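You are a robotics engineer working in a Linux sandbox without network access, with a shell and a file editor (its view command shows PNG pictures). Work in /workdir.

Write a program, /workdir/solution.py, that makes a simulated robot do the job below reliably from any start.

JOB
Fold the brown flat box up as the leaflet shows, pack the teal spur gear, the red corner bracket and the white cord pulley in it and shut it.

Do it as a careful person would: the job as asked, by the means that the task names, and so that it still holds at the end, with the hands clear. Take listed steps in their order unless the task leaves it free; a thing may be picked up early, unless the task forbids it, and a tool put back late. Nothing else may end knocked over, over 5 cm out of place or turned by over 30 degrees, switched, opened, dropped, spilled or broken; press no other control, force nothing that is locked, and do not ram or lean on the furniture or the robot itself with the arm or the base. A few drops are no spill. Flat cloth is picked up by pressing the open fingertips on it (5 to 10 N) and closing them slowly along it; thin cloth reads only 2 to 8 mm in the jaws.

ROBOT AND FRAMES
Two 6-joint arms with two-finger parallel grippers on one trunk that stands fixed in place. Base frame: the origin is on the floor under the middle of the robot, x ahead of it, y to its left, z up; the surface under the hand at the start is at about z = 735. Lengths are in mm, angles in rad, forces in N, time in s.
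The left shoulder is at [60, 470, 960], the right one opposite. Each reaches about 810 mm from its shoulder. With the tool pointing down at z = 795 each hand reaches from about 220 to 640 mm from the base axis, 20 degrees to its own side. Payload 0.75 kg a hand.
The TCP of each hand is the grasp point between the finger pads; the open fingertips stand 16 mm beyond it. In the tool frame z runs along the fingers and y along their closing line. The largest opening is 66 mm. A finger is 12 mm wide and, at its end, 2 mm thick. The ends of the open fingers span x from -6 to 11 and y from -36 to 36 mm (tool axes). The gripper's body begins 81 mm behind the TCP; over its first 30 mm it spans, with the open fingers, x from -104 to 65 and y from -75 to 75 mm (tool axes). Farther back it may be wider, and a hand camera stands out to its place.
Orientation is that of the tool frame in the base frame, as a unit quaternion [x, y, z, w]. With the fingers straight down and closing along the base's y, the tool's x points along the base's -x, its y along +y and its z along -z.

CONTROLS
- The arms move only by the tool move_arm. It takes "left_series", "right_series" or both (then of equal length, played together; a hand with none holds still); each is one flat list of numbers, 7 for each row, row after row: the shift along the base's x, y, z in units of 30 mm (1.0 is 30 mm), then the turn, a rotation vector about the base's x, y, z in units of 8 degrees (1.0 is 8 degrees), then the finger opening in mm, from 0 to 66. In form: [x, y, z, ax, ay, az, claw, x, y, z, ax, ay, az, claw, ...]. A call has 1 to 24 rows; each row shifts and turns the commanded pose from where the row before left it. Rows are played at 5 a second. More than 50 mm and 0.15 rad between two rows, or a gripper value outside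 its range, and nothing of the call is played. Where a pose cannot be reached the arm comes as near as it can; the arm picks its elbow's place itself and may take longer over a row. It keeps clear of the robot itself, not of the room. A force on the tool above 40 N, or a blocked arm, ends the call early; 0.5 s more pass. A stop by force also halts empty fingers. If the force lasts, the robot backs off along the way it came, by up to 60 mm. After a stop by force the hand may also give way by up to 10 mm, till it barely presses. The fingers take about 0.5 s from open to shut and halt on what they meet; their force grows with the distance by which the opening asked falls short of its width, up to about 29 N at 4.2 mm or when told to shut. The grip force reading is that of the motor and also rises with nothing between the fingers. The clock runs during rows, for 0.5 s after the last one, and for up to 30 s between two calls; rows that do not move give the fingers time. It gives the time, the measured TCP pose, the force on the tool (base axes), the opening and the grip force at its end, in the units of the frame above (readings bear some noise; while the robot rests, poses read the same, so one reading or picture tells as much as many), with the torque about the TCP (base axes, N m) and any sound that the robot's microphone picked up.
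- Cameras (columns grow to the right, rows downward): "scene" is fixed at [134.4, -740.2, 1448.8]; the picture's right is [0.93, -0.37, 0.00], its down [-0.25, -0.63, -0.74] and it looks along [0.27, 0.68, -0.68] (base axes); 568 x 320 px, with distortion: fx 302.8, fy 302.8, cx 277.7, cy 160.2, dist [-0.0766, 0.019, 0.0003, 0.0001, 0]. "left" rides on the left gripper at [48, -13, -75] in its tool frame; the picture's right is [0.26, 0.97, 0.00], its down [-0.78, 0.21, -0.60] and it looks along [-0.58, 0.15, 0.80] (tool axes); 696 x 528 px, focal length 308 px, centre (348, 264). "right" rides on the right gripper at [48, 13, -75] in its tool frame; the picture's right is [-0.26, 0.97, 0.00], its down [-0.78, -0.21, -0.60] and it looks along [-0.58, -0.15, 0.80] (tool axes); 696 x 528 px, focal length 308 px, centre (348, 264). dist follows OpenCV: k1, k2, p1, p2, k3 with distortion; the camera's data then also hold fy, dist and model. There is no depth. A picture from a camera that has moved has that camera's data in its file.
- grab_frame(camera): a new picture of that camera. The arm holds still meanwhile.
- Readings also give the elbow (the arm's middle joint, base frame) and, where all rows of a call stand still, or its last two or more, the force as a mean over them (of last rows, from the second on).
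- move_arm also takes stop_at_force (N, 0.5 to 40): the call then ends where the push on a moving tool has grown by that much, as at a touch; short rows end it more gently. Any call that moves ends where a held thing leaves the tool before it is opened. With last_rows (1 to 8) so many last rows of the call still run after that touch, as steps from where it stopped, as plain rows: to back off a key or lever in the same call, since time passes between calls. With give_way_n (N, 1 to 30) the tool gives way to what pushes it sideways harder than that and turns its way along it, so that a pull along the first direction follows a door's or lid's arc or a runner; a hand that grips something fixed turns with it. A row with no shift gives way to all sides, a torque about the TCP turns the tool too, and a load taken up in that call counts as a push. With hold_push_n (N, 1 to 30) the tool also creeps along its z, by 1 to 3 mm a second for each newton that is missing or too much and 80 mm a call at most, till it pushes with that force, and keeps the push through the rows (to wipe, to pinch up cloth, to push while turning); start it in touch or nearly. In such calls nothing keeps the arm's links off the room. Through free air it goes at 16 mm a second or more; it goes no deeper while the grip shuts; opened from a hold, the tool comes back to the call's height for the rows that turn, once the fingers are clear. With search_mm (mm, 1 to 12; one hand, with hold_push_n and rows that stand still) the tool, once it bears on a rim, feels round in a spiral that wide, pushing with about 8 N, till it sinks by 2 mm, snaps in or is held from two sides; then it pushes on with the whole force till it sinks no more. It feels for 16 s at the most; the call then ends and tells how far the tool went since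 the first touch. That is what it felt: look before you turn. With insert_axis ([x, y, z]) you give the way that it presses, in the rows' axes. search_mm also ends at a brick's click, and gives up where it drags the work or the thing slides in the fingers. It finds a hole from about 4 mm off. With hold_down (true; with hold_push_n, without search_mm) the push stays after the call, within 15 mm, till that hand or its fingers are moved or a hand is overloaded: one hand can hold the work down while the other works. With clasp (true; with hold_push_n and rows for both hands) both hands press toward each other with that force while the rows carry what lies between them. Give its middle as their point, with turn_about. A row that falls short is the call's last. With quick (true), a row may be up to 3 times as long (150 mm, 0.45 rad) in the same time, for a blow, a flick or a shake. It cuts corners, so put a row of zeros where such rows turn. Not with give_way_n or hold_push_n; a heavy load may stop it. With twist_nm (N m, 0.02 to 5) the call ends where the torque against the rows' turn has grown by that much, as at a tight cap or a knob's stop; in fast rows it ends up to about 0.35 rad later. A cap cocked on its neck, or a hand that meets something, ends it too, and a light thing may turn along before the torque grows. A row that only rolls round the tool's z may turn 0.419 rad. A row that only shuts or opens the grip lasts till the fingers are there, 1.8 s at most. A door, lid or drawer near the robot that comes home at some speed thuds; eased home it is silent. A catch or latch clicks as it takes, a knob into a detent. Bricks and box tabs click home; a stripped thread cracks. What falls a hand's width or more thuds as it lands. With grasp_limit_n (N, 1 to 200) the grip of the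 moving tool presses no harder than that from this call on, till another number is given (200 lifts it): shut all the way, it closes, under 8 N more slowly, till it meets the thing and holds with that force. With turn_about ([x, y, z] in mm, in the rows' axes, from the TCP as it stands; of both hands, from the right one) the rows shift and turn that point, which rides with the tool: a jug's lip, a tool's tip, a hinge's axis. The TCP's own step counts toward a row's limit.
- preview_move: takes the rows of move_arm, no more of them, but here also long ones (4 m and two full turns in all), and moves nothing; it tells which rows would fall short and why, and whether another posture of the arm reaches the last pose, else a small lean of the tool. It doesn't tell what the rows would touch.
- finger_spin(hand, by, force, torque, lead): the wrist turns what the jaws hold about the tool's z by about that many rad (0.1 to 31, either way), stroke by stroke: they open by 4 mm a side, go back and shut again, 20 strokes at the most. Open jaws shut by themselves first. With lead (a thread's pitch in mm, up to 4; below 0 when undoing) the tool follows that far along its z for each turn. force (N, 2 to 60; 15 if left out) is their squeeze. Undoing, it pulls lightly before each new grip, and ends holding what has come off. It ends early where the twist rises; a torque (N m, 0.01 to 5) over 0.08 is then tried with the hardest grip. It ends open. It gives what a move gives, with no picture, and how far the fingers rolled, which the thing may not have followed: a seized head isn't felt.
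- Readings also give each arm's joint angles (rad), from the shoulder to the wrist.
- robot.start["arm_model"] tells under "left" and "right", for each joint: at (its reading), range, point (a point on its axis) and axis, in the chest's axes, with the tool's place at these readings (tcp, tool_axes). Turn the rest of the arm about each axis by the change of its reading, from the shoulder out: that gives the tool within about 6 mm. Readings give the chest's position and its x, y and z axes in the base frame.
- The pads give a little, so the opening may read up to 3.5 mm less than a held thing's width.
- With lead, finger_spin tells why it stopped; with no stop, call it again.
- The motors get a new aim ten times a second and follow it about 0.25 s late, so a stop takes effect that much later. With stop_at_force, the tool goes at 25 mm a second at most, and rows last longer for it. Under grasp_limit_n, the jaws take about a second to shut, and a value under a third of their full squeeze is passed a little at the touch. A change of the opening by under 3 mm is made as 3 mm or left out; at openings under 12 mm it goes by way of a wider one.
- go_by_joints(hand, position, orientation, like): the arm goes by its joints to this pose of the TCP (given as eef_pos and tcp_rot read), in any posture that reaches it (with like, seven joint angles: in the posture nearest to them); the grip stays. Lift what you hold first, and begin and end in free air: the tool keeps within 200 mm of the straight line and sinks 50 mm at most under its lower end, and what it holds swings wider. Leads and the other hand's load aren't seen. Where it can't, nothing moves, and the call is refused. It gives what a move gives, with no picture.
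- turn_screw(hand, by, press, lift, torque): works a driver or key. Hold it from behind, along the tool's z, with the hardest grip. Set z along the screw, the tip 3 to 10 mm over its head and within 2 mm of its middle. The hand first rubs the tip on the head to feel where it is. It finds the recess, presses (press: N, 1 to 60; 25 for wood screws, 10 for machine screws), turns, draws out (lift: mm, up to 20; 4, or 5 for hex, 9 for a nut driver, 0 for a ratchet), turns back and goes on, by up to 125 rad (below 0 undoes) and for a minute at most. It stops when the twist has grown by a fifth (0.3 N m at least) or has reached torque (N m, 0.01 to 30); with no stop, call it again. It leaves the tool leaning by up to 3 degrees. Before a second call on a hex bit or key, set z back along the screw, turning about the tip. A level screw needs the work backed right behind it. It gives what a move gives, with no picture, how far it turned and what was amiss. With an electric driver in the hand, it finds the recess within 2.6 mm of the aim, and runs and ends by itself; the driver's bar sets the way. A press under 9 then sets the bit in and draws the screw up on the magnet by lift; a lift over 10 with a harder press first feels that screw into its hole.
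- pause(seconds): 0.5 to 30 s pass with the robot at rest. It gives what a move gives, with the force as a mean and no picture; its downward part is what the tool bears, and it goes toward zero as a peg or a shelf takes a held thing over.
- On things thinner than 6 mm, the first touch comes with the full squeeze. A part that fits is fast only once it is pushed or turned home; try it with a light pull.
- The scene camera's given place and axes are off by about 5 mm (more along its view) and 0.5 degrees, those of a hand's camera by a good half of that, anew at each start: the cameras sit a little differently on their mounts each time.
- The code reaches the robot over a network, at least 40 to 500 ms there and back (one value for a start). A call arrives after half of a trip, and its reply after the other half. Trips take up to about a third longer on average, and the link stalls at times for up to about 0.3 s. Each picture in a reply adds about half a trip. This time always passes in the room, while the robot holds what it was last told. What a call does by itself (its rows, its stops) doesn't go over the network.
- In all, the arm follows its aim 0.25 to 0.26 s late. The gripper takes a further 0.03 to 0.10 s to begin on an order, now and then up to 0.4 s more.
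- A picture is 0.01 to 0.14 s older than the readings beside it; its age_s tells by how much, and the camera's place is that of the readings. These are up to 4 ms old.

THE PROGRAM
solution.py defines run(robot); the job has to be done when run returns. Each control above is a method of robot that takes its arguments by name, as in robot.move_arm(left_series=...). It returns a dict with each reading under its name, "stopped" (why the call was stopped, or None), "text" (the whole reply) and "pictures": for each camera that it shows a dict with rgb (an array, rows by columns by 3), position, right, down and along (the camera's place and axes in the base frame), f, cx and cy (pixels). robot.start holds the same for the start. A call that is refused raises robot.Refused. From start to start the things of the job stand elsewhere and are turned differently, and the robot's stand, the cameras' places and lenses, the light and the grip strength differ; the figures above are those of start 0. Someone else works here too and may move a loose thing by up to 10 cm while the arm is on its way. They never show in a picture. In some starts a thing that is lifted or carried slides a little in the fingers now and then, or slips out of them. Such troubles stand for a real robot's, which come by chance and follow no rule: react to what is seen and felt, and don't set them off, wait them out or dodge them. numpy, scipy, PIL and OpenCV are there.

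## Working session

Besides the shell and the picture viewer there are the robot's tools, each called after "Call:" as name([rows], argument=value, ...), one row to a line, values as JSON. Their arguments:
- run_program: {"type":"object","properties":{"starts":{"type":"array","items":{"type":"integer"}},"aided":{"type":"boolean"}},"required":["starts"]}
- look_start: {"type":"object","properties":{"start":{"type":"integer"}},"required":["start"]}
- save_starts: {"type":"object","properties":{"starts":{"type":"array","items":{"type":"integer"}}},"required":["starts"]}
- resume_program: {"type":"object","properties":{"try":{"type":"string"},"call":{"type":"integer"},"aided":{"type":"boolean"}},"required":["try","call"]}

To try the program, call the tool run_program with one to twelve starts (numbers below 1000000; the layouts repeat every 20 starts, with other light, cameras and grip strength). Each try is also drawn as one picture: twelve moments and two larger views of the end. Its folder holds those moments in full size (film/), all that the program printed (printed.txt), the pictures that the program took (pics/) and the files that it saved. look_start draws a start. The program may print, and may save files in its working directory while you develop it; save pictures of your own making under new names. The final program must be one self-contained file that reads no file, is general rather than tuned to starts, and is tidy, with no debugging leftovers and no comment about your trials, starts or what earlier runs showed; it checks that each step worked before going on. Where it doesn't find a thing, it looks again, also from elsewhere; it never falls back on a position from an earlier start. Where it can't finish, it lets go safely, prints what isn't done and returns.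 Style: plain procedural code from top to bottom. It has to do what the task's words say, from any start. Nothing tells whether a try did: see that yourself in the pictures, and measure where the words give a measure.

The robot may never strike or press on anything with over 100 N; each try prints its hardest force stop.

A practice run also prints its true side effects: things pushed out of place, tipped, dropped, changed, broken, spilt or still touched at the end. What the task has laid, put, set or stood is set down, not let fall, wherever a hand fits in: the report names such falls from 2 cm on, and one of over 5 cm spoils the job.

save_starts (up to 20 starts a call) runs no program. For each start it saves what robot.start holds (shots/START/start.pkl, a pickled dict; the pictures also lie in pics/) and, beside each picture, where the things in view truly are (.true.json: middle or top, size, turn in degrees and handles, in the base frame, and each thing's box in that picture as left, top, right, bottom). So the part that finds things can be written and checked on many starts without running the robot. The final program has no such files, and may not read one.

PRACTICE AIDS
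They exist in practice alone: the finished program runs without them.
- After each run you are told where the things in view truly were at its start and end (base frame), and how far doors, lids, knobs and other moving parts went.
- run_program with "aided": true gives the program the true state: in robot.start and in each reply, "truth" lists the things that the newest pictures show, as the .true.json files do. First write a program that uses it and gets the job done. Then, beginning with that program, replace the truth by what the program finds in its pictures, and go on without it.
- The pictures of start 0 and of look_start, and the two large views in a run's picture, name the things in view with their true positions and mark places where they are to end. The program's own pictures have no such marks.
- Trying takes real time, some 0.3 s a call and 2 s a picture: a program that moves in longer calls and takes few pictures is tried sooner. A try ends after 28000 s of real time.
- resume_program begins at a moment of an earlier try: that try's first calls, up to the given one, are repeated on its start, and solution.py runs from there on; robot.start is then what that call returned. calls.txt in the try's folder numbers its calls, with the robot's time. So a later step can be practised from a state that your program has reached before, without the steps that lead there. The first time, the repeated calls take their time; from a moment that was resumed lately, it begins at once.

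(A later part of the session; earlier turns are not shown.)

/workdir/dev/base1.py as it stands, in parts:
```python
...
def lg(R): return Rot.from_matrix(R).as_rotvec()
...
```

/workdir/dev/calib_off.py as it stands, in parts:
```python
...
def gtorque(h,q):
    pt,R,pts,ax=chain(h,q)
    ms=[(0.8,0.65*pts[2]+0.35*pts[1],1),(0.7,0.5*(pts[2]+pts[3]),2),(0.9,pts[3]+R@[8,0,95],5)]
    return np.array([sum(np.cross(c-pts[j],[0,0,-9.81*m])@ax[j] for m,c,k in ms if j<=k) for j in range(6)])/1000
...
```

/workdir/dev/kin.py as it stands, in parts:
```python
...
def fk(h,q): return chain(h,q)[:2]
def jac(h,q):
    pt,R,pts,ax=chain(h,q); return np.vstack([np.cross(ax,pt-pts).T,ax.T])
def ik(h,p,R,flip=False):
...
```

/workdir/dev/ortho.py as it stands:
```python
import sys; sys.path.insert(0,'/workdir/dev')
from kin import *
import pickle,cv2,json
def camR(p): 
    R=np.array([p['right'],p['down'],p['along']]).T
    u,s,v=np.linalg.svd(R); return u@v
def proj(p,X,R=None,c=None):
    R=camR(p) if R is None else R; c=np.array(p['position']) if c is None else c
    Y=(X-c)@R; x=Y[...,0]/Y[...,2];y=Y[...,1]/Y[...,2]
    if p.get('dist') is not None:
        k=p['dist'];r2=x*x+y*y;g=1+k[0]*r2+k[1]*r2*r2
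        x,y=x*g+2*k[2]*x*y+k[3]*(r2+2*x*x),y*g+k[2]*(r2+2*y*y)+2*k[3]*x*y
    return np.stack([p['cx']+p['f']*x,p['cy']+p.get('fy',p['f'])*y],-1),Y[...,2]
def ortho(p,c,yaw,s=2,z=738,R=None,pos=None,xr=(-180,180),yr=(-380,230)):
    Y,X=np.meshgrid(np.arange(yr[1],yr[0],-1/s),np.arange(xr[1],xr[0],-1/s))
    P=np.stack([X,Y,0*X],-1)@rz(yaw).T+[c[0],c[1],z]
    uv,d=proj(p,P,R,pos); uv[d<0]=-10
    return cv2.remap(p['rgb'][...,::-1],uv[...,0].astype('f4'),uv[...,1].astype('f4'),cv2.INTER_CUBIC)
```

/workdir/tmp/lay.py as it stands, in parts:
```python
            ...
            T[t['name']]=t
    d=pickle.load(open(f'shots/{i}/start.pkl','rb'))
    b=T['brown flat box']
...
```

View /workdir/tmp/s.png

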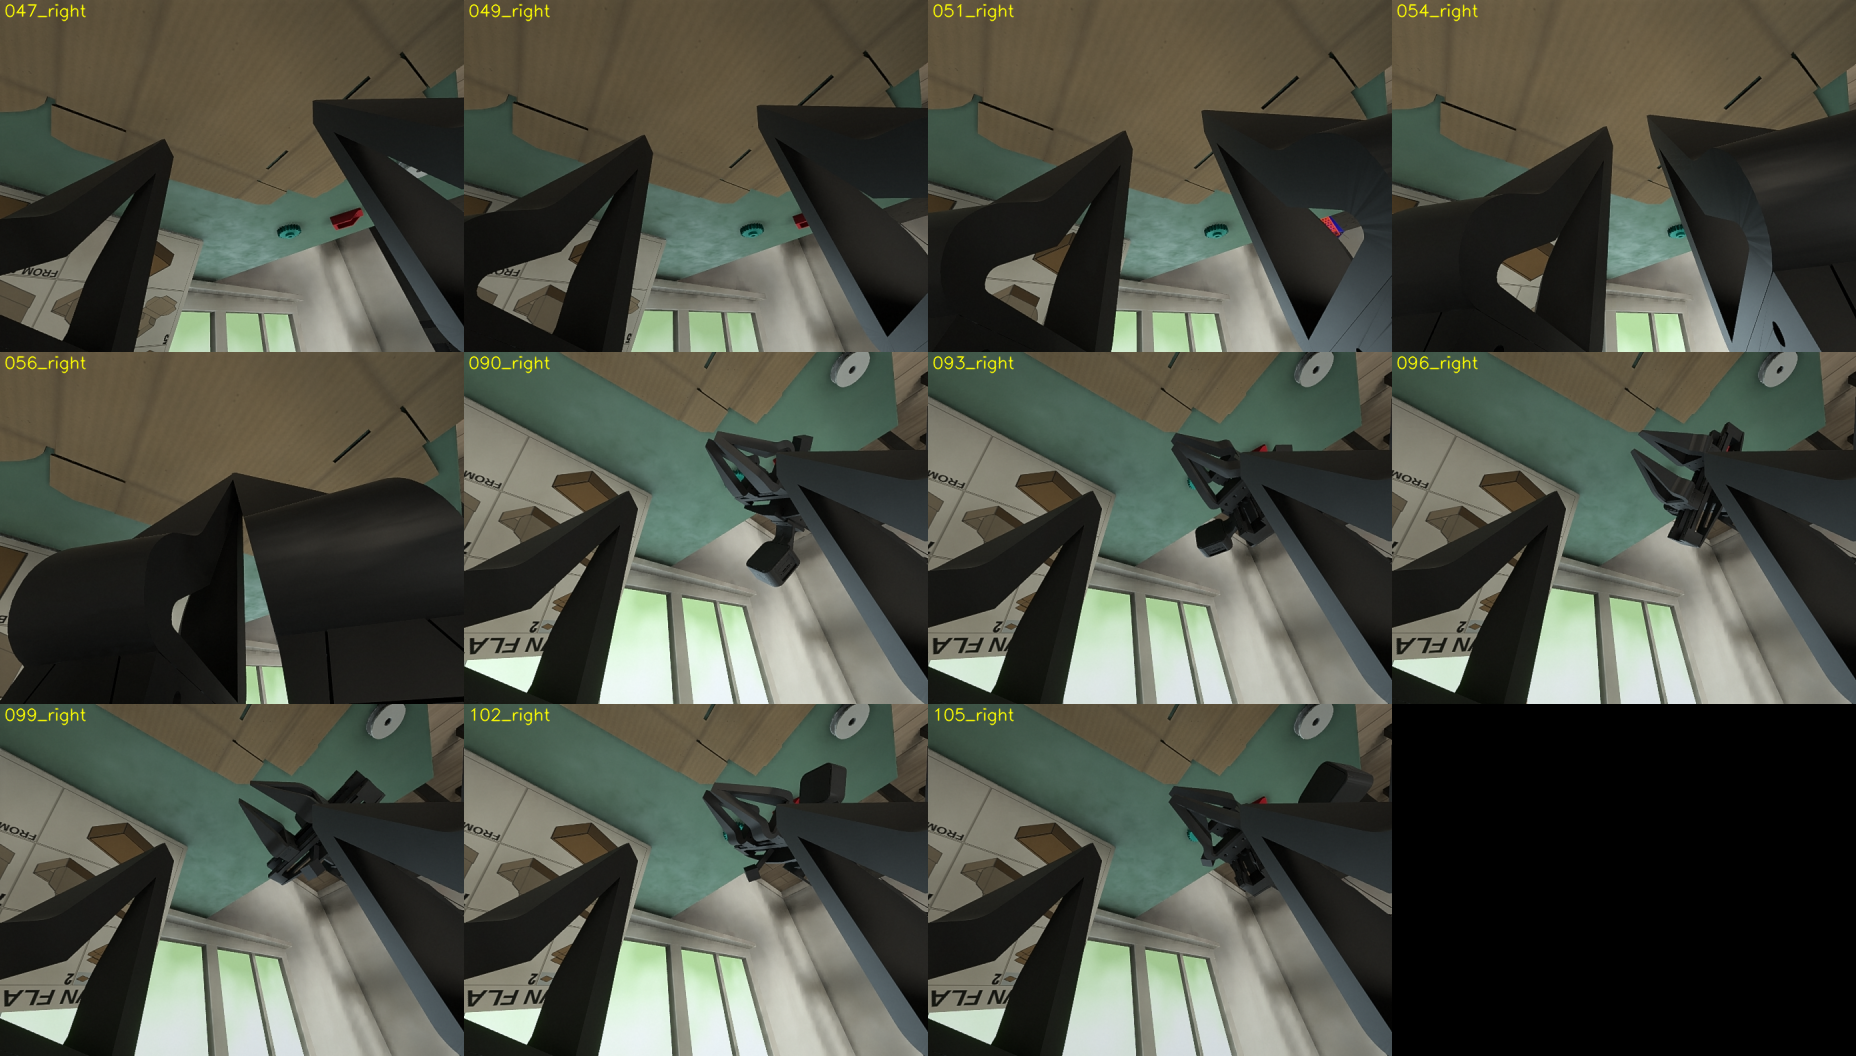

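```bash
cd /workdir; cat > tmp/f8.py <<'E'
import sys; sys.path.insert(0,'/workdir/dev')
from calib_off import *
np.set_printoptions(precision=1,suppress=True,linewidth=190)
L=pickle.load(open('runs/005_start10/log.pkl','rb'))
for h in ('left',):
    prev=None
    for l in L:
        if l['kind']!='go': continue
        r=l['r'];q=ik(h,np.array(r[h+'_eef_pos']),Rot.from_quat(r[h+'_tcp_rot']).as_matrix());qc=ik(h,*l['cmd'][h])
        if prev is not None and abs(qc-prev[1]).max()>1e-5:
            W=np.r_[r[h+'_wrist_force'],np.array(r[h+'_ft_torque'])*1000];J=jac(h,q)
            print('dqc',(qc-prev[1])*1000,'e',(qc-q)*1000,'tau',(J.T@W/1000).round(2)*[1,1,1,1,1,10], 'M',np.array(r[h+'_ft_torque'])*10)
        prev=(q,qc)
E
python3 tmp/f8.py | head -28
```

```text
dqc [ 509.2  809.9 -630.9    3.7 -441.9 -540. ] e [  7.7  11.6 -29.8 -11.2   4.6   7. ] tau [-0.2  0.5  2.9 -0.   1.9  0.4] M [1.3 0.2 0.6]
dqc [ -14.9  114.3   67.5   16.7 -356.1  -28.8] e [  2.4  16.6 -24.6 -22.9  12.8  20.8] tau [ 0.7 -2.4 -1.9  0.2 -0.6  1.2] M [0.6 1.1 1. ]
dqc [  1.7  13.4 -20.  -17.   11.   15. ] e [  5.1  12.5 -34.9 -33.   12.2  38.4] tau [-0.2  0.4  3.2 -0.1  1.7 -0.7] M [-1.3 -0.5 -0.9]
dqc [  2.6  -0.2 -12.6 -13.5   1.7  19. ] e [  7.1   9.3 -34.2 -32.1  12.1  39.2] tau [-0.8  0.5  3.3 -0.2  1.8 -0.5] M [-0.5 -0.3 -0.6]
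dqc [ 2.2 -2.9 -1.5 -1.8 -0.3  4.4] e [  9.5   6.9 -34.1 -22.   15.   23.4] tau [-0.6  0.1  1.7 -0.1  1.  -0.5] M [ 1.   0.8 -0.6]
dqc [  2.2  -2.7  -0.1   8.7   1.7 -12.6] e [ 10.3   4.2 -33.2 -25.4  17.2  19. ] tau [-0.7  0.5  2.1 -0.1  1.   0.4] M [-1.5 -0.8  0.4]
dqc [-35.   29.4 -58.1  30.1  29.  -57.6] e [  3.5   7.2 -34.8 -28.1  17.   19.8] tau [0.4 0.4 3.  0.1 1.7 1. ] M [-1.1 -0.6  1.1]
dqc [ 35.  -29.4  58.1 -30.1 -29.   57.6] e [  6.  -17.1 -15.1 -29.7   9.3  28. ] tau [ 0.   0.7 -2.8 -0.1 -1.7 -0.8] M [ 1.1  0.6 -0.9]
dqc [ 36.5 -26.7  52.7 -34.6 -25.4  63.8] e [  4.1 -17.5 -12.4 -18.6   7.2  14.7] tau [-0.1  0.5 -2.8 -0.1 -1.6 -0.8] M [ 1.5  0.7 -0.8]
dqc [-36.5  26.7 -52.7  34.6  25.4 -63.8] e [  2.6  10.8 -31.5 -25.4  11.6  23.3] tau [0.1 0.3 2.9 0.1 1.6 0.8] M [-1.1 -0.6  0.9]
dqc [ -8.9   7.1 -14.    7.9   6.9 -15. ] e [  0.4  10.5 -32.5 -25.4  13.2  24.1] tau [0.6 0.6 3.2 0.2 1.7 0.7] M [-1.3 -0.4  0.6]
dqc [ 8.9 -7.1 14.  -7.9 -6.9 15. ] e [  9.    3.9 -19.4 -30.9   8.3  36.8] tau [-0.6 -0.5  0.1 -0.1  0.3 -0.5] M [ 1.7  0.8 -0.5]
dqc [-21.8 -45.8  90.7  21.1 -44.7 -38.6] e [  2.5 -17.1 -13.8 -29.7  11.   27.5] tau [-0.1  1.  -2.6  0.1 -1.5  0.9] M [1.3 0.8 1. ]
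dqc [ 21.8  45.8 -90.7 -21.1  44.7  38.6] e [ 10.7  12.9 -36.2 -30.8  13.4  38.4] tau [ 0.2  0.4  3.2  0.   1.7 -0.4] M [-1.2 -0.6 -0.5]
dqc [ 20.3  49.2 -97.7 -16.5  48.6  32.3] e [ 11.3  12.5 -35.3 -30.7  12.8  38.9] tau [-0.4  0.3  3.  -0.1  1.7 -0.5] M [-0.9 -0.5 -0.6]
dqc [-20.3 -49.2  97.7  16.5 -48.6 -32.3] e [  2.7 -20.5  -8.  -29.3   5.9  30. ] tau [ 0.1  0.5 -2.7  0.1 -1.6  0.9] M [1.4 0.8 1. ]
dqc [ -5.3 -11.7  23.3   4.8 -11.5  -9. ] e [  3.3 -18.4  -9.2 -26.4   6.6  25.6] tau [ 0.2  0.6 -2.6  0.1 -1.5  0.3] M [1.1 0.8 0.3]
dqc [  5.3  11.7 -23.3  -4.8  11.5   9. ] e [  9.5  -6.5 -29.9 -31.9  12.8  38.8] tau [-0.5  2.1  2.9 -0.1  1.2 -0.5] M [-1.  -0.7 -0.5]
dqc [ -0.1 -38.5  -5.9   0.3  44.3  -0.4] e [  8.9 -21.9 -26.7 -29.5  14.3  36.3] tau [ 0.4  3.3  2.5 -0.   0.7 -1. ] M [-1.  -1.  -0.9]
dqc [  0.1  38.5   5.9  -0.3 -44.3   0.4] e [  8.4   8.8 -18.1 -30.3   6.7  36.9] tau [-0.1 -1.4 -0.  -0.1  0.3 -0.8] M [ 1.3  0.7 -0.9]
dqc [  0.1  40.8   1.4  -0.4 -42.2   0.5] e [  9.2  10.  -18.1 -29.6   9.9  36.8] tau [-0.2 -1.3 -0.7 -0.1 -0.1 -0.5] M [ 1.7  0.6 -0.4]
dqc [ -0.1 -40.8  -1.4   0.4  42.2  -0.5] e [  8.1 -18.7 -20.1 -24.1  15.6  30.3] tau [-0.4  1.6 -0.9 -0.2 -0.9 -0.8] M [-1.  -1.1 -0.7]
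dqc [-0.  -9.8 -1.   0.1 10.9 -0.1] e [  8.3 -17.2 -20.5 -24.6  14.4  31. ] tau [ 0.5  1.7 -0.9 -0.  -0.9 -1. ] M [-0.8 -0.9 -0.9]
dqc [  0.    9.8   1.   -0.1 -10.9   0.1] e [  9.2  -7.2 -20.5 -32.6  11.2  39.1] tau [-0.3  0.1 -0.9 -0.1 -0.5 -0.7] M [ 1.3  0.2 -0.5]
dqc [-542.  -960.   604.6    2.4  791.2  504.7] e [-1.2  2.8 -5.7  1.1  3.   2.8] tau [ 0.2  0.5 -0.4  0.  -0.8 -0.4] M [ 0.1 -1.3 -0.4]
dqc [   77.1   859.1   -89.6  2215.9  -309.1 -1706.6] e [ -1.7  14.5 -31.1 -20.8  17.2   4. ] tau [ 0.7 -1.2  1.2 -0.5  0.7  0.5] M [1.1 0.6 0.5]
dqc [   0.     0.     0.     0.    -0.  -785.4] e [ -2.4   2.  -19.3 -11.4  -6.4  -0.9] tau [ 1.  -1.6  0.9 -0.4  0.9  1.4] M [1.1 1.3 1.5]
dqc [  0.   -0.    0.    0.    0.  785.4] e [ -2.3   1.8 -19.5 -22.7   6.6  12.3] tau [ 0.1  0.2  0.2 -0.1 -0.  -0.8] M [-0.3 -0.8 -0.3]
```

```bash
cd /workdir
python3 - <<'E'
import cv2,numpy as np,pickle
L=pickle.load(open('runs/005_start10/log.pkl','rb'))
sh=[l for l in L if l['kind']=='shot']
print([(l['cam'],l['r'][l['cam']+'_opening']) for l in sh[:10]])
def g(i): return (255*(sh[i]['pic']['rgb'][...,::-1]/255.)**0.55).astype('u1')
a=np.hstack([g(5),g(8)])
a=cv2.resize(a,None,fx=1.35,fy=1.35,interpolation=cv2.INTER_CUBIC)
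b=cv2.resize(np.hstack([g(i)[90:380,330:674] for i in (12,14,16,18)]),None,fx=1.35,fy=1.35,interpolation=cv2.INTER_CUBIC)
cv2.imwrite('tmp/a.png',np.vstack([a[:,:b.shape[1]],b]))
E
```

```text
[('left', 66.0), ('left', 50.1), ('left', 34.1), ('left', 17.9), ('left', 0.0), ('right', 66.0), ('right', 50.1), ('right', 34.1), ('right', 17.9), ('right', 0.0)]
```

View /workdir/tmp/a.png

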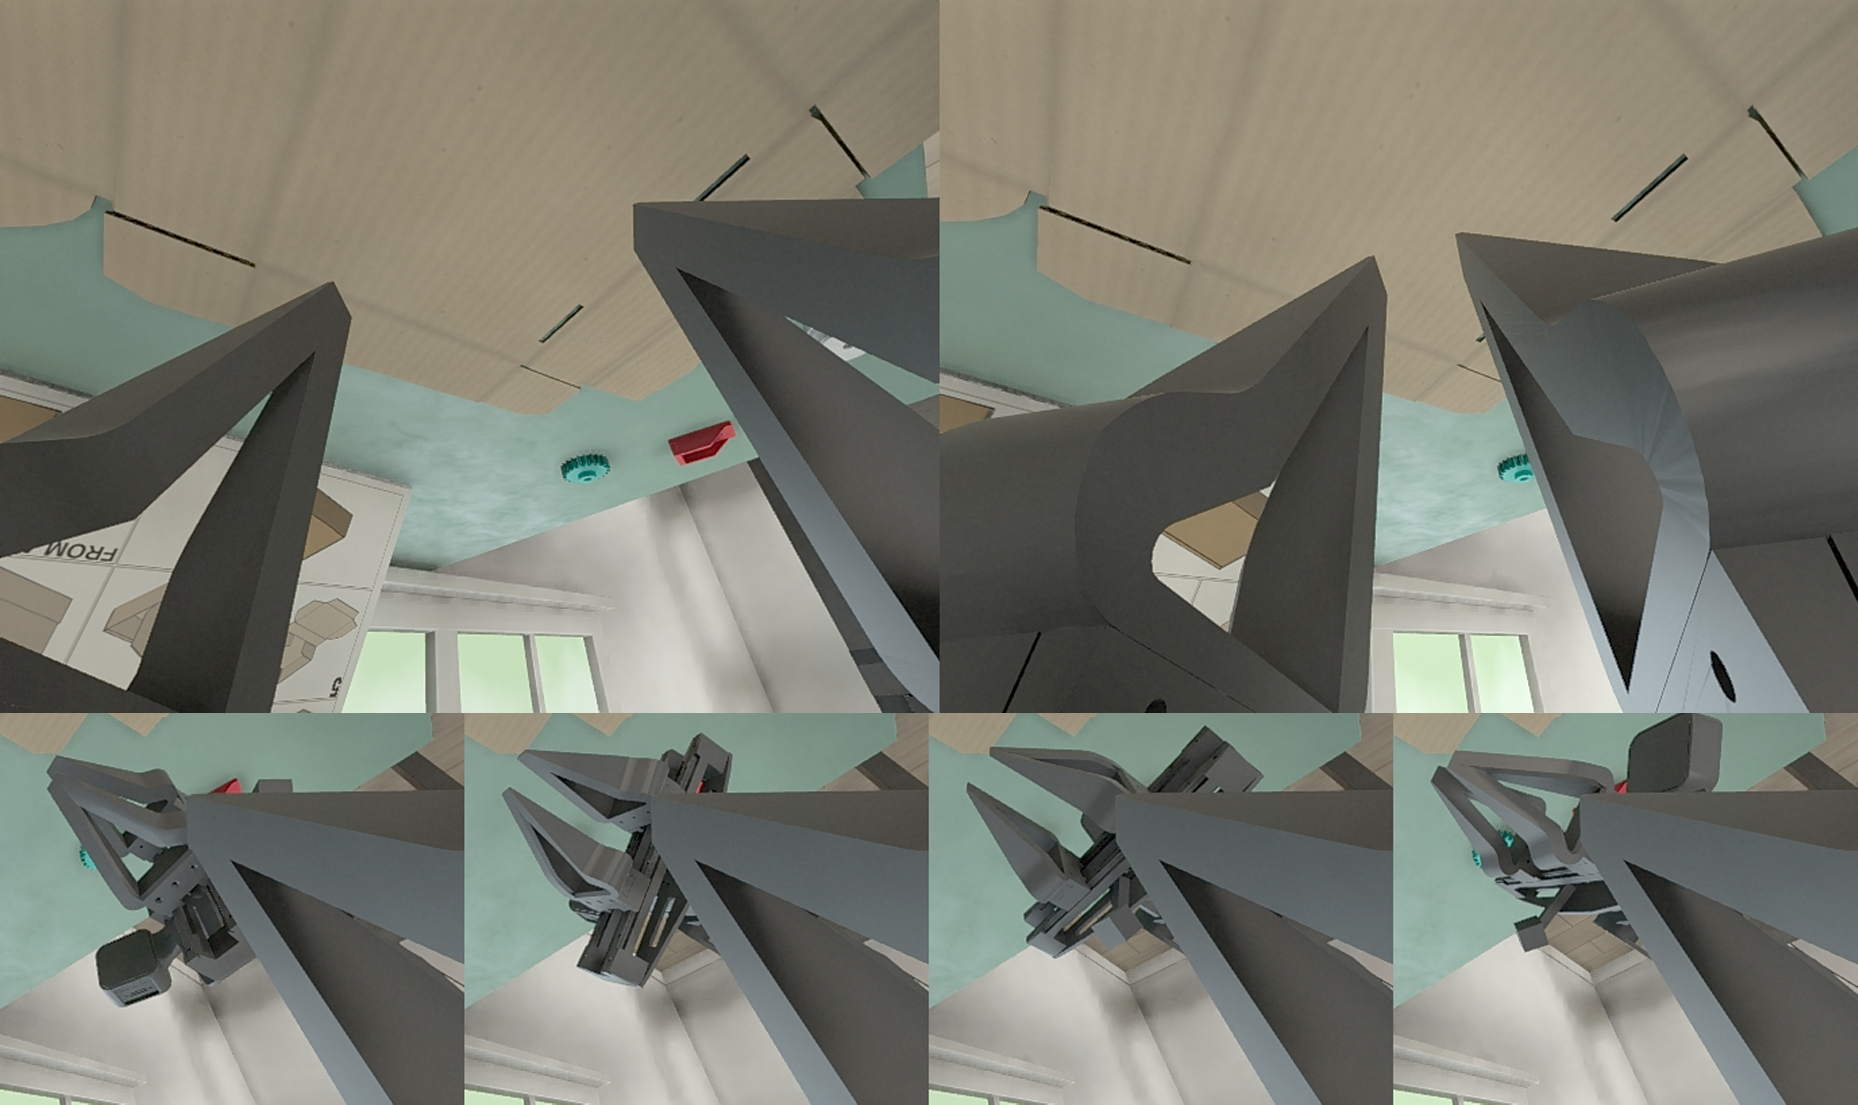

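```bash
cd /workdir; cat > tmp/f9.py <<'E'
import sys; sys.path.insert(0,'/workdir/dev')
from calib_off import *
L=pickle.load(open('runs/005_start10/log.pkl','rb'));P10=pickle.load(open('tmp/P10.pkl','rb'))
sh=[l for l in L if l['kind']=='shot']
def line(img,a,b):
    a=np.array(a,float);b=np.array(b,float)
    for w in (5,2.5):
        d=(b-a)/np.linalg.norm(b-a);n=np.array([-d[1],d[0]]);Ln=np.linalg.norm(b-a);t=np.linspace(3,Ln-3,25);s=np.arange(-w,w+.01,0.25)
        G=a+t[:,None,None]*d+s[None,:,None]*n;v=map_coordinates(img,[G[...,1],G[...,0]],order=3);g=np.diff(v,axis=1)**4;o=(g*(s[1:]-0.125)).sum(1)/g.sum(1)
        k=np.polyfit(t,o,1);a,b=a+n*k[1],b+n*(k[1]+k[0]*Ln)
    return np.cross(np.r_[a,1],np.r_[b,1])
for h,idx in (('left',range(0,4)),('right',range(5,9))):
    obs=[]
    for i in idx:
        p=sh[i]['pic'];f=gaussian_filter(p['rgb'][...,0].astype('f4'),0.6);m=(f<0.55*np.median(f[:100])).astype('u1');m=cv2.morphologyEx(m,cv2.MORPH_OPEN,np.ones((3,3),'u1'));m[262:]=0
        cs=sorted(cv2.findContours(m,cv2.RETR_EXTERNAL,cv2.CHAIN_APPROX_NONE)[0],key=cv2.contourArea)[-2:]
        print(h,sh[i]['r'][h+'_opening'],[cv2.approxPolyDP(c,1.6,True)[:,0].tolist() for c in cs])
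E
python3 tmp/f9.py
```

```text
left 66.0 [[[437, 250], [439, 261], [510, 261], [452, 229], [448, 229]], [[48, 11], [40, 73], [36, 85], [37, 92], [33, 94], [5, 75], [0, 74], [0, 261], [226, 261], [252, 209], [254, 181], [247, 180], [157, 191], [149, 186], [147, 192], [79, 199], [74, 193], [69, 149], [65, 146], [51, 18], [50, 11]]]
left 50.1 [[[416, 246], [418, 261], [495, 261], [431, 224], [426, 225]], [[47, 12], [38, 76], [34, 85], [35, 93], [33, 95], [23, 87], [0, 75], [0, 261], [256, 261], [276, 215], [279, 187], [268, 187], [151, 206], [152, 187], [148, 186], [146, 206], [144, 208], [97, 216], [87, 213], [71, 190], [68, 150], [64, 147], [49, 12]]]
left 34.1 [[[395, 241], [397, 261], [478, 261], [405, 218]], [[50, 9], [40, 77], [37, 82], [30, 80], [30, 83], [37, 88], [37, 91], [35, 92], [0, 70], [0, 261], [285, 261], [300, 220], [304, 193], [296, 193], [149, 226], [148, 221], [154, 185], [150, 184], [144, 227], [137, 230], [95, 214], [88, 209], [73, 187], [70, 147], [66, 144], [52, 9]]]
left 17.9 [[[382, 213], [374, 235], [375, 261], [459, 261], [386, 213]], [[0, 71], [0, 261], [312, 261], [323, 226], [328, 199], [308, 203], [182, 243], [154, 236], [148, 232], [155, 192], [154, 185], [151, 185], [144, 233], [93, 214], [75, 190], [72, 149], [67, 143], [53, 10], [51, 10], [39, 92], [35, 93]]]
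right 66.0 [[[259, 233], [247, 209], [243, 209], [137, 261], [254, 261]], [[469, 152], [470, 185], [516, 261], [616, 261], [598, 248], [596, 244], [583, 237], [583, 234], [642, 261], [695, 261], [695, 147], [649, 147], [647, 145], [649, 137], [643, 132], [604, 78], [600, 80], [601, 86], [609, 90], [640, 130], [640, 133], [635, 136], [635, 140], [640, 146], [638, 148], [522, 149], [531, 138], [554, 118], [551, 115], [514, 149], [473, 150]]]
right 50.1 [[[282, 227], [271, 203], [267, 203], [153, 261], [278, 261]], [[695, 162], [656, 161], [657, 154], [650, 144], [651, 141], [646, 136], [647, 132], [642, 130], [606, 80], [600, 77], [599, 83], [608, 88], [639, 129], [633, 137], [647, 161], [508, 159], [507, 157], [553, 116], [552, 113], [549, 113], [500, 158], [440, 159], [442, 192], [478, 261], [695, 261]]]
right 34.1 [[[296, 197], [276, 205], [173, 261], [302, 261], [306, 223]], [[695, 170], [662, 177], [665, 170], [651, 144], [650, 135], [644, 132], [605, 78], [601, 80], [602, 85], [611, 91], [641, 131], [635, 139], [660, 178], [658, 180], [411, 166], [415, 199], [443, 261], [695, 261]]]
right 17.9 [[[321, 190], [312, 193], [194, 261], [328, 261], [330, 216]], [[695, 164], [660, 173], [662, 167], [657, 162], [653, 149], [646, 140], [648, 134], [642, 133], [607, 84], [600, 79], [599, 86], [608, 91], [639, 132], [633, 137], [633, 140], [652, 170], [653, 176], [580, 196], [395, 173], [383, 173], [388, 203], [409, 261], [695, 261]]]
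```

```bash
cd /workdir; cat > tmp/f10.py <<'E'
exec(open('tmp/f9.py').read().split("for h,idx")[0])
# corner guesses: per finger: far-edge pt, top corner, bottom corner, near-edge pt
G={0:[[(160,191),(254,180),(252,209),(226,261)],[(510,261),(449,227),(437,250),(439,261)]],
1:[[(170,203),(279,186),(276,215),(256,261)],[(495,261),(427,223),(416,246),(418,261)]],
2:[[(190,217),(304,192),(300,220),(285,261)],[(478,261),(405,217),(395,241),(397,261)]],
3:[[(210,234),(328,198),(323,226),(312,261)],[(459,261),(383,211),(374,235),(375,261)]],
5:[[(170,245),(246,208),(259,233),(254,261)],[(515,149),(469,150),(470,185),(516,261)]],
6:[[(180,246),(270,202),(282,227),(278,261)],[(495,158),(440,158),(442,192),(478,261)]],
7:[[(200,247),(296,196),(306,223),(302,261)],[(520,172),(411,165),(415,199),(443,261)]],
8:[[(220,246),(320,189),(330,216),(328,261)],[(520,189),(382,172),(388,203),(409,261)]]}
MOUNT={'right':np.array([47.87,12.12,-73.66]),'left':np.array([48.21,-12.86,-75.2])}
for h,idx in (('left',range(0,4)),('right',range(5,9))):
    l=sh[idx[0]];M=Rot.from_quat(l['r'][h+'_tcp_rot']).as_matrix().T@camR(l['pic'])@Rot.from_rotvec(np.radians(P10[h][15:18])).as_matrix()
    for k in (0,1):
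        U=[];O=[];LN=[]
        for i in idx:
            p=sh[i]['pic'];f=p['rgb'][...,0].astype('f4');g=G[i][k]
            ls=[line(f,g[j],g[j+1]) for j in range(3)];c=[np.cross(ls[0],ls[1]),np.cross(ls[1],ls[2])]
            U.append([x[:2]/x[2] for x in c]);O.append(sh[i]['r'][h+'_opening']/2*(2*k-1));LN.append(ls)
        U=np.array(U);O=np.array(O)
        for j in (0,1):
            s=least_squares(lambda x:(proj(p,x+O[:,None]*[0,1,0],M,np.zeros(3))[0]-U[:,j]).ravel(),[-45,0,90])
            print(h,k,j,'rel cam',s.x,'stated',s.x+MOUNT[h],'cal',s.x+MOUNT[h]+P10[h][12:15],'res',abs(s.fun).max().round(2))
        K=np.array([[p['f'],0,p['cx']],[0,p['f'],p['cy']],[0,0,1]])
        for j in (0,2):
            Nn=np.array([M@(K.T@ls[j]) for ls in LN]);Nn/=np.linalg.norm(Nn,axis=1)[:,None];d=np.linalg.svd(Nn)[2][-1];print('    edge',j,d/d[2]*-1)
E
python3 tmp/f10.py
```

```text
left 0 0 rel cam [-42.04  14.15  93.38] stated [ 6.17  1.29 18.18] cal [ 8.87  0.11 15.81] res 0.55
left 0 1 rel cam [-52.82  14.36  92.62] stated [-4.61  1.5  17.42] cal [-1.91  0.31 15.05] res 3.5
    edge 0 [ 0.2  -0.45 -1.  ]
    edge 2 [-0.51 -0.14 -1.  ]
left 1 0 rel cam [-42.2   14.14  92.86] stated [ 6.01  1.28 17.66] cal [ 8.71  0.09 15.29] res 0.22
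left 1 1 rel cam [-52.65  14.13  92.82] stated [-4.44  1.27 17.62] cal [-1.74  0.08 15.25] res 0.25
    edge 0 [ 0.21  0.43 -1.  ]
    edge 2 [-0.25  0.05 -1.  ]
right 0 0 rel cam [-32.67  -8.16  85.72] stated [15.2   3.96 12.06] cal [ 8.32 -0.42 17.19] res 0.2
right 0 1 rel cam [-42.97  -8.13  85.52] stated [ 4.9   3.99 11.86] cal [-1.97 -0.38 16.99] res 0.14
    edge 0 [ 0.2  -0.43 -1.  ]
    edge 2 [-0.38 -0.11 -1.  ]
right 1 0 rel cam [-32.36  -8.21  85.47] stated [15.51  3.91 11.81] cal [ 8.64 -0.46 16.94] res 0.55
right 1 1 rel cam [-42.9   -8.3   85.72] stated [ 4.97  3.82 12.06] cal [-1.91 -0.56 17.19] res 0.73
    edge 0 [ 0.21  0.4  -1.  ]
    edge 2 [-0.36  0.1  -1.  ]
```

```bash
cd /workdir
cat > tmp/f11.py <<'E'
import sys; sys.path.insert(0,'/workdir/dev')
from flatfit import *
O=[]
for i in range(20):
    d=pickle.load(open(f'shots/{i}/start.pkl','rb'));p=d['pictures']['scene'];s=0.36
    o=ortho(p,[0,0],0,s=s,z=735,xr=(100,850),yr=(-750,500))
    o=(255*(o/255.)**0.7).astype('u1')
    for x in (200,400,600): cv2.line(o,(0,int((850-x)*s)),(999,int((850-x)*s)),(255,255,0),1)
    for y in (-400,0,400): cv2.line(o,(int((500-y)*s),0),(int((500-y)*s),999),(255,255,0),1)
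    cv2.putText(o,str(i),(3,15),0,0.6,(0,255,255),2);O.append(o)
cv2.imwrite('tmp/a.png',np.vstack([np.hstack(O[i:i+4]) for i in range(0,20,4)]))
E
python3 tmp/f11.py
```

```text
(no output)
```

View /workdir/tmp/a.png

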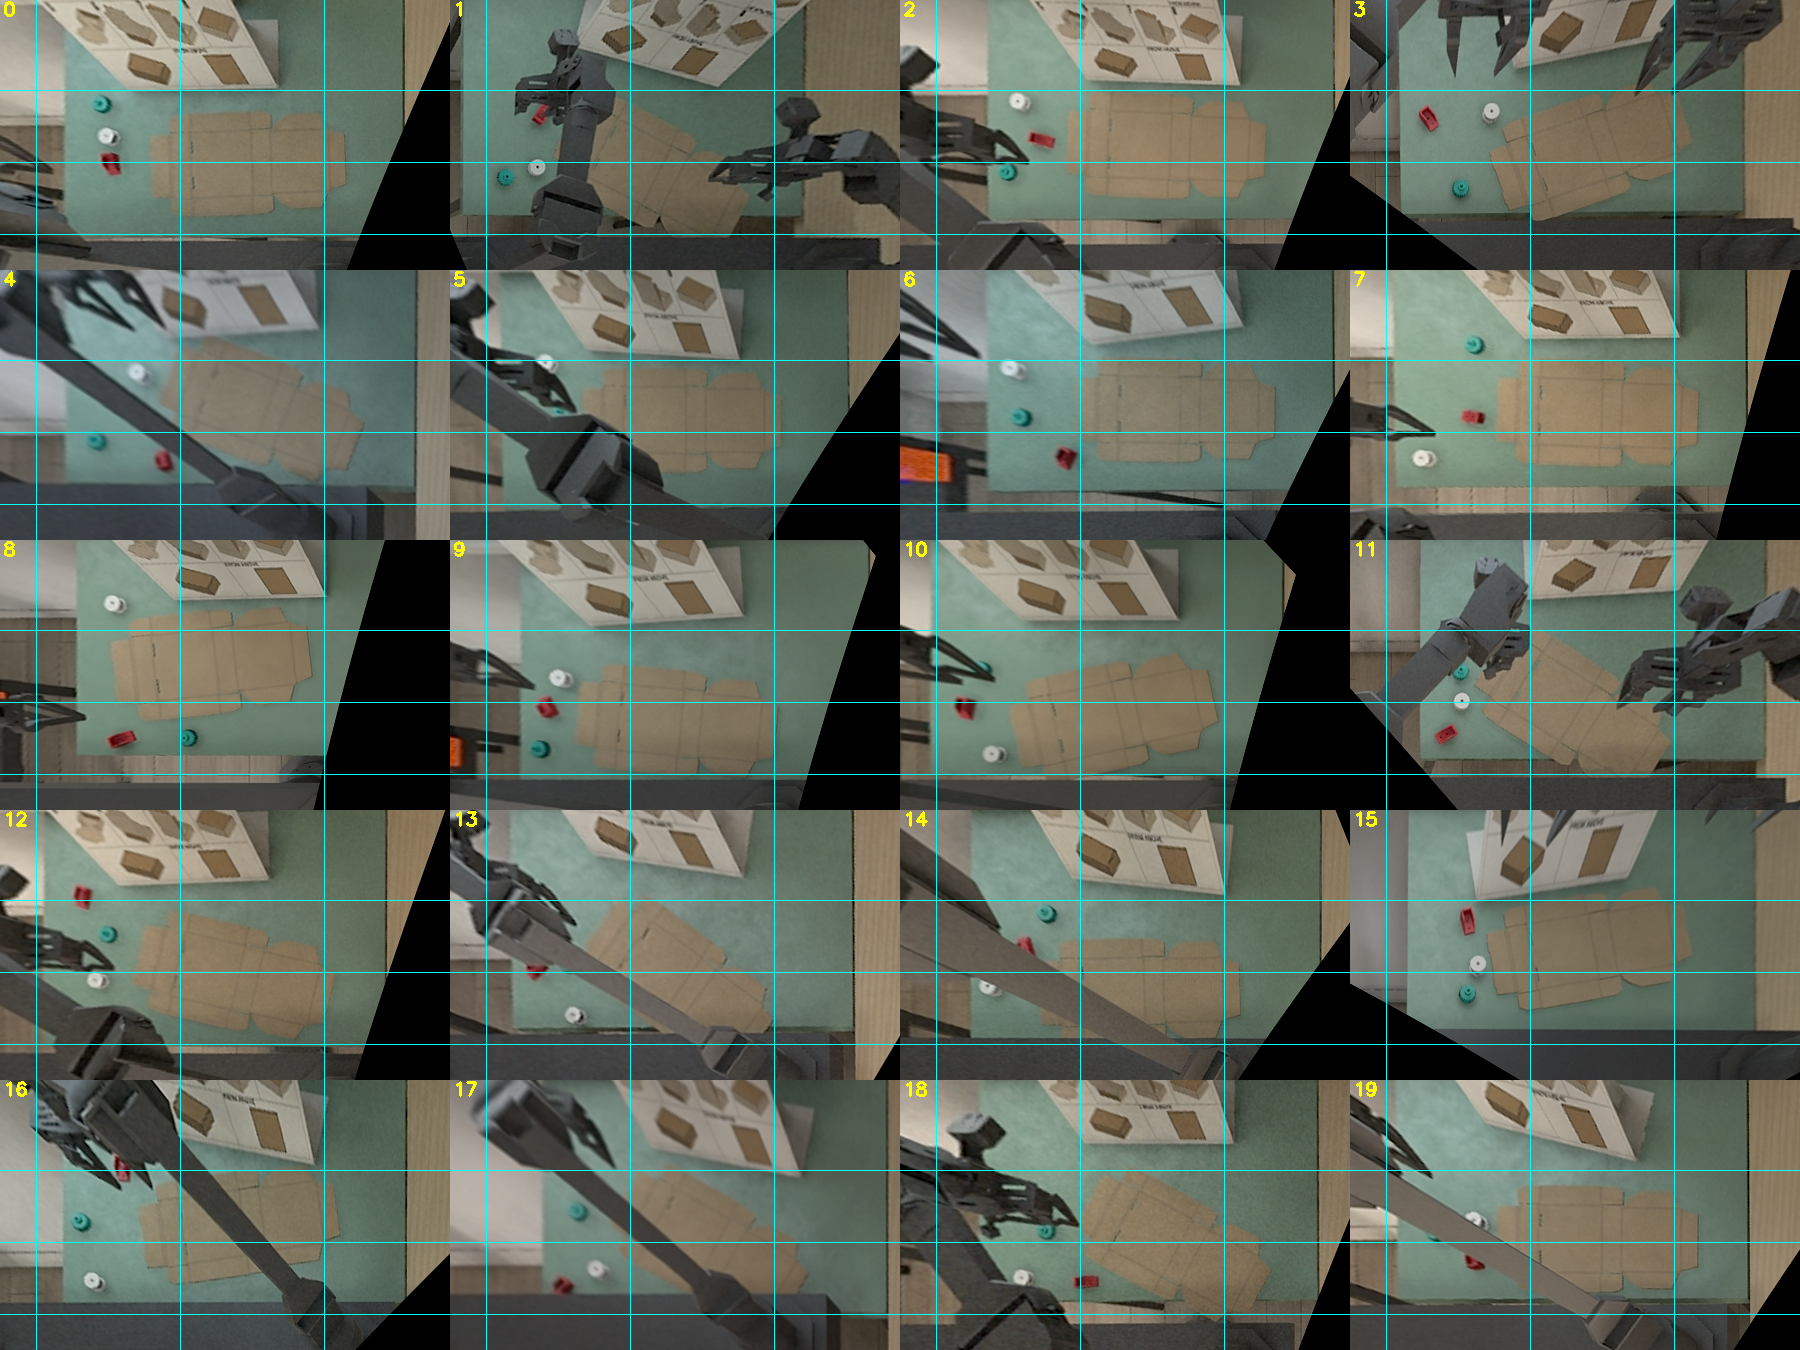

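```bash
cd /workdir
cat > tmp/f12.py <<'E'
import sys; sys.path.insert(0,'/workdir/dev')
from calib_off import *
np.set_printoptions(precision=1,suppress=True,linewidth=190)
L=pickle.load(open('runs/004_start10/log.pkl','rb'))
rv=lambda v:Rot.from_rotvec(v).as_matrix();lg=lambda R:Rot.from_matrix(R).as_rotvec()
for h in ('right','left'):
    G=[l for l in L if l['kind']=='go'];paths=[];Q=[];prev=None
    for l in G:
        c=l['cmd'][h];r=l['r']
        if prev is not None and np.linalg.norm(c[0]-prev[0])>1:
            w=lg(c[1]@prev[1].T);paths.append(np.array([ik(h,prev[0]+(c[0]-prev[0])*t,rv(w*t)@prev[1]) for t in np.linspace(0,1,30)]))
            Q.append((ik(h,np.array(r[h+'_eef_pos']),Rot.from_quat(r[h+'_tcp_rot']).as_matrix()),c))
        prev=c
    def run(x,mode):
        d=abs(x[:6])/1000;q=paths[0][0].copy();E=[];EC=[]
        for P,(qm,c) in zip(paths,Q):
            for qc in P: q=np.clip(q,qc-d,qc+d)
            qq=ik(h,c[0]+x[6:9]*(mode&1),c[1]@rv(x[9:12]/1000*(mode&1)))+(q-P[-1])+x[12:18]/1000*gtorque(h,qm)*(mode>>1&1)+x[18:24]/1000*(mode>>2&1)
            E.append((qm-qq)*1000);EC.append(fk(h,qm)[0]-fk(h,qq)[0])
        return np.array(E),np.array(EC)
    for mode in (1,3,5,7):
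        s=least_squares(lambda x:np.r_[run(x,mode)[0].ravel(),x[6:]*0.03],np.r_[4,15,11,3,3,4.5,np.zeros(18)],loss='soft_l1',f_scale=2)
        E,EC=run(s.x,mode);print(h,mode,s.x.reshape(4,6).round(1).tolist(),'res',E.std(0),EC.std(0))
E
python3 tmp/f12.py
```

```text
Traceback (most recent call last):
  File "/workdir/tmp/f12.py", line 22, in <module>
    s=least_squares(lambda x:np.r_[run(x,mode)[0].ravel(),x[6:]*0.03],np.r_[4,15,11,3,3,4.5,np.zeros(18)],loss='soft_l1',f_scale=2)
  File "/workdir/tmp/f12.py", line 22, in <lambda>
    s=least_squares(lambda x:np.r_[run(x,mode)[0].ravel(),x[6:]*0.03],np.r_[4,15,11,3,3,4.5,np.zeros(18)],loss='soft_l1',f_scale=2)
                                   ~~~^^^^^^^^
  File "/workdir/tmp/f12.py", line 18, in run
    qq=ik(h,c[0]+x[6:9]*(mode&1),c[1]@rv(x[9:12]/1000*(mode&1)))+(q-P[-1])+x[12:18]/1000*gtorque(h,qm)*(mode>>1&1)+x[18:24]/1000*(mode>>2&1)
       ~~~~~~~~~~~~~~~~~~~~~~~~~~~~~~~~~~~~~~~~~~~~~~~~~~~~~~~~~^^~~~~~~~~
TypeError: unsupported operand type(s) for +: 'NoneType' and 'float'
```

```bash
cd /workdir; sed -i 's/qq=ik(h,c\[0\]+x\[6:9\]\*(mode&1),c\[1\]@rv(x\[9:12\]\/1000\*(mode&1)))+(q-P\[-1\])/qq=q+np.linalg.solve(jac(h,qm),np.r_[x[6:9],c[1]@x[9:12]\/1000])/' tmp/f12.py; python3 tmp/f12.py
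```

```text
right 1 [[3.5, 12.7, 9.3, 4.2, 2.9, 4.8], [3.4, 3.4, 7.6, -18.8, -15.7, -4.8], [0.0, 0.0, 0.0, 0.0, 0.0, 0.0], [0.0, 0.0, 0.0, 0.0, 0.0, 0.0]] res [ 2.1  6.2 11.7  3.6  7.5  4.6] [1.3 1.8 3.3]
right 3 [[3.5, 14.4, 9.5, 2.7, 2.4, 5.8], [2.1, 1.8, 12.0, -18.2, -17.8, -4.6], [-0.0, 3.3, 1.0, 6.4, -3.3, -72.0], [0.0, 0.0, 0.0, 0.0, 0.0, 0.0]] res [2.4 5.  9.3 2.5 5.6 3.2] [1.2 1.4 1.9]
right 5 [[3.5, 12.0, 9.3, 3.6, 2.3, 6.4], [3.2, 1.2, 11.1, -18.0, -17.7, 21.0], [-0.0, 0.0, 0.0, -0.0, 0.0, 0.0], [3.0, 24.0, 2.5, -0.2, 4.1, -22.7]] res [2.6 6.5 8.8 2.7 5.6 3.7] [1.2 1.3 2.1]
right 7 [[3.5, 13.1, 9.3, 2.7, 1.8, 6.1], [3.4, 1.1, 9.6, -17.2, -17.5, 11.4], [0.0, 3.3, -5.6, 9.7, 10.3, -123.2], [3.1, -3.2, 18.9, 1.0, 9.1, -13.7]] res [2.6 5.  8.4 2.5 5.4 3.8] [1.2 1.4 1.8]
left 1 [[-2.1, 10.3, 6.8, -3.8, 1.0, 4.2], [-0.4, 0.2, 2.9, 8.3, -15.2, -5.2], [0.0, 0.0, 0.0, 0.0, 0.0, 0.0], [0.0, 0.0, 0.0, 0.0, 0.0, 0.0]] res [ 3.3  6.4 10.1  5.4  6.1  6.4] [1.7 1.4 2.7]
left 3 [[2.1, 12.8, 10.9, -1.2, 2.0, 3.9], [-0.2, -0.6, 5.2, 6.9, -17.6, -3.5], [-0.0, 1.7, 5.6, 19.1, 19.8, -29.0], [0.0, 0.0, 0.0, 0.0, 0.0, 0.0]] res [2.9 5.  9.1 3.4 4.9 5.5] [1.4 1.2 1.4]
left 5 [[2.3, 12.0, 10.8, 3.0, 3.6, 4.2], [-1.6, -0.9, 5.9, 9.2, -16.5, -98.7], [-0.0, 0.0, -0.0, 0.0, 0.0, -0.0], [-2.4, 15.8, 18.0, -4.6, -1.9, -95.7]] res [3.  5.6 9.1 4.4 5.3 5.5] [1.4 1.1 1.8]
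left 7 [[2.3, 13.3, 9.6, 1.2, 1.8, 4.3], [-1.4, -0.8, 5.2, 8.2, -16.9, -48.3], [-0.0, 3.3, 7.4, 18.8, 16.9, -63.3], [-2.5, -12.1, -9.3, -2.3, 0.6, -45.9]] res [3.  4.6 9.  3.6 4.9 5.6] [1.4 1.1 1.1]
```

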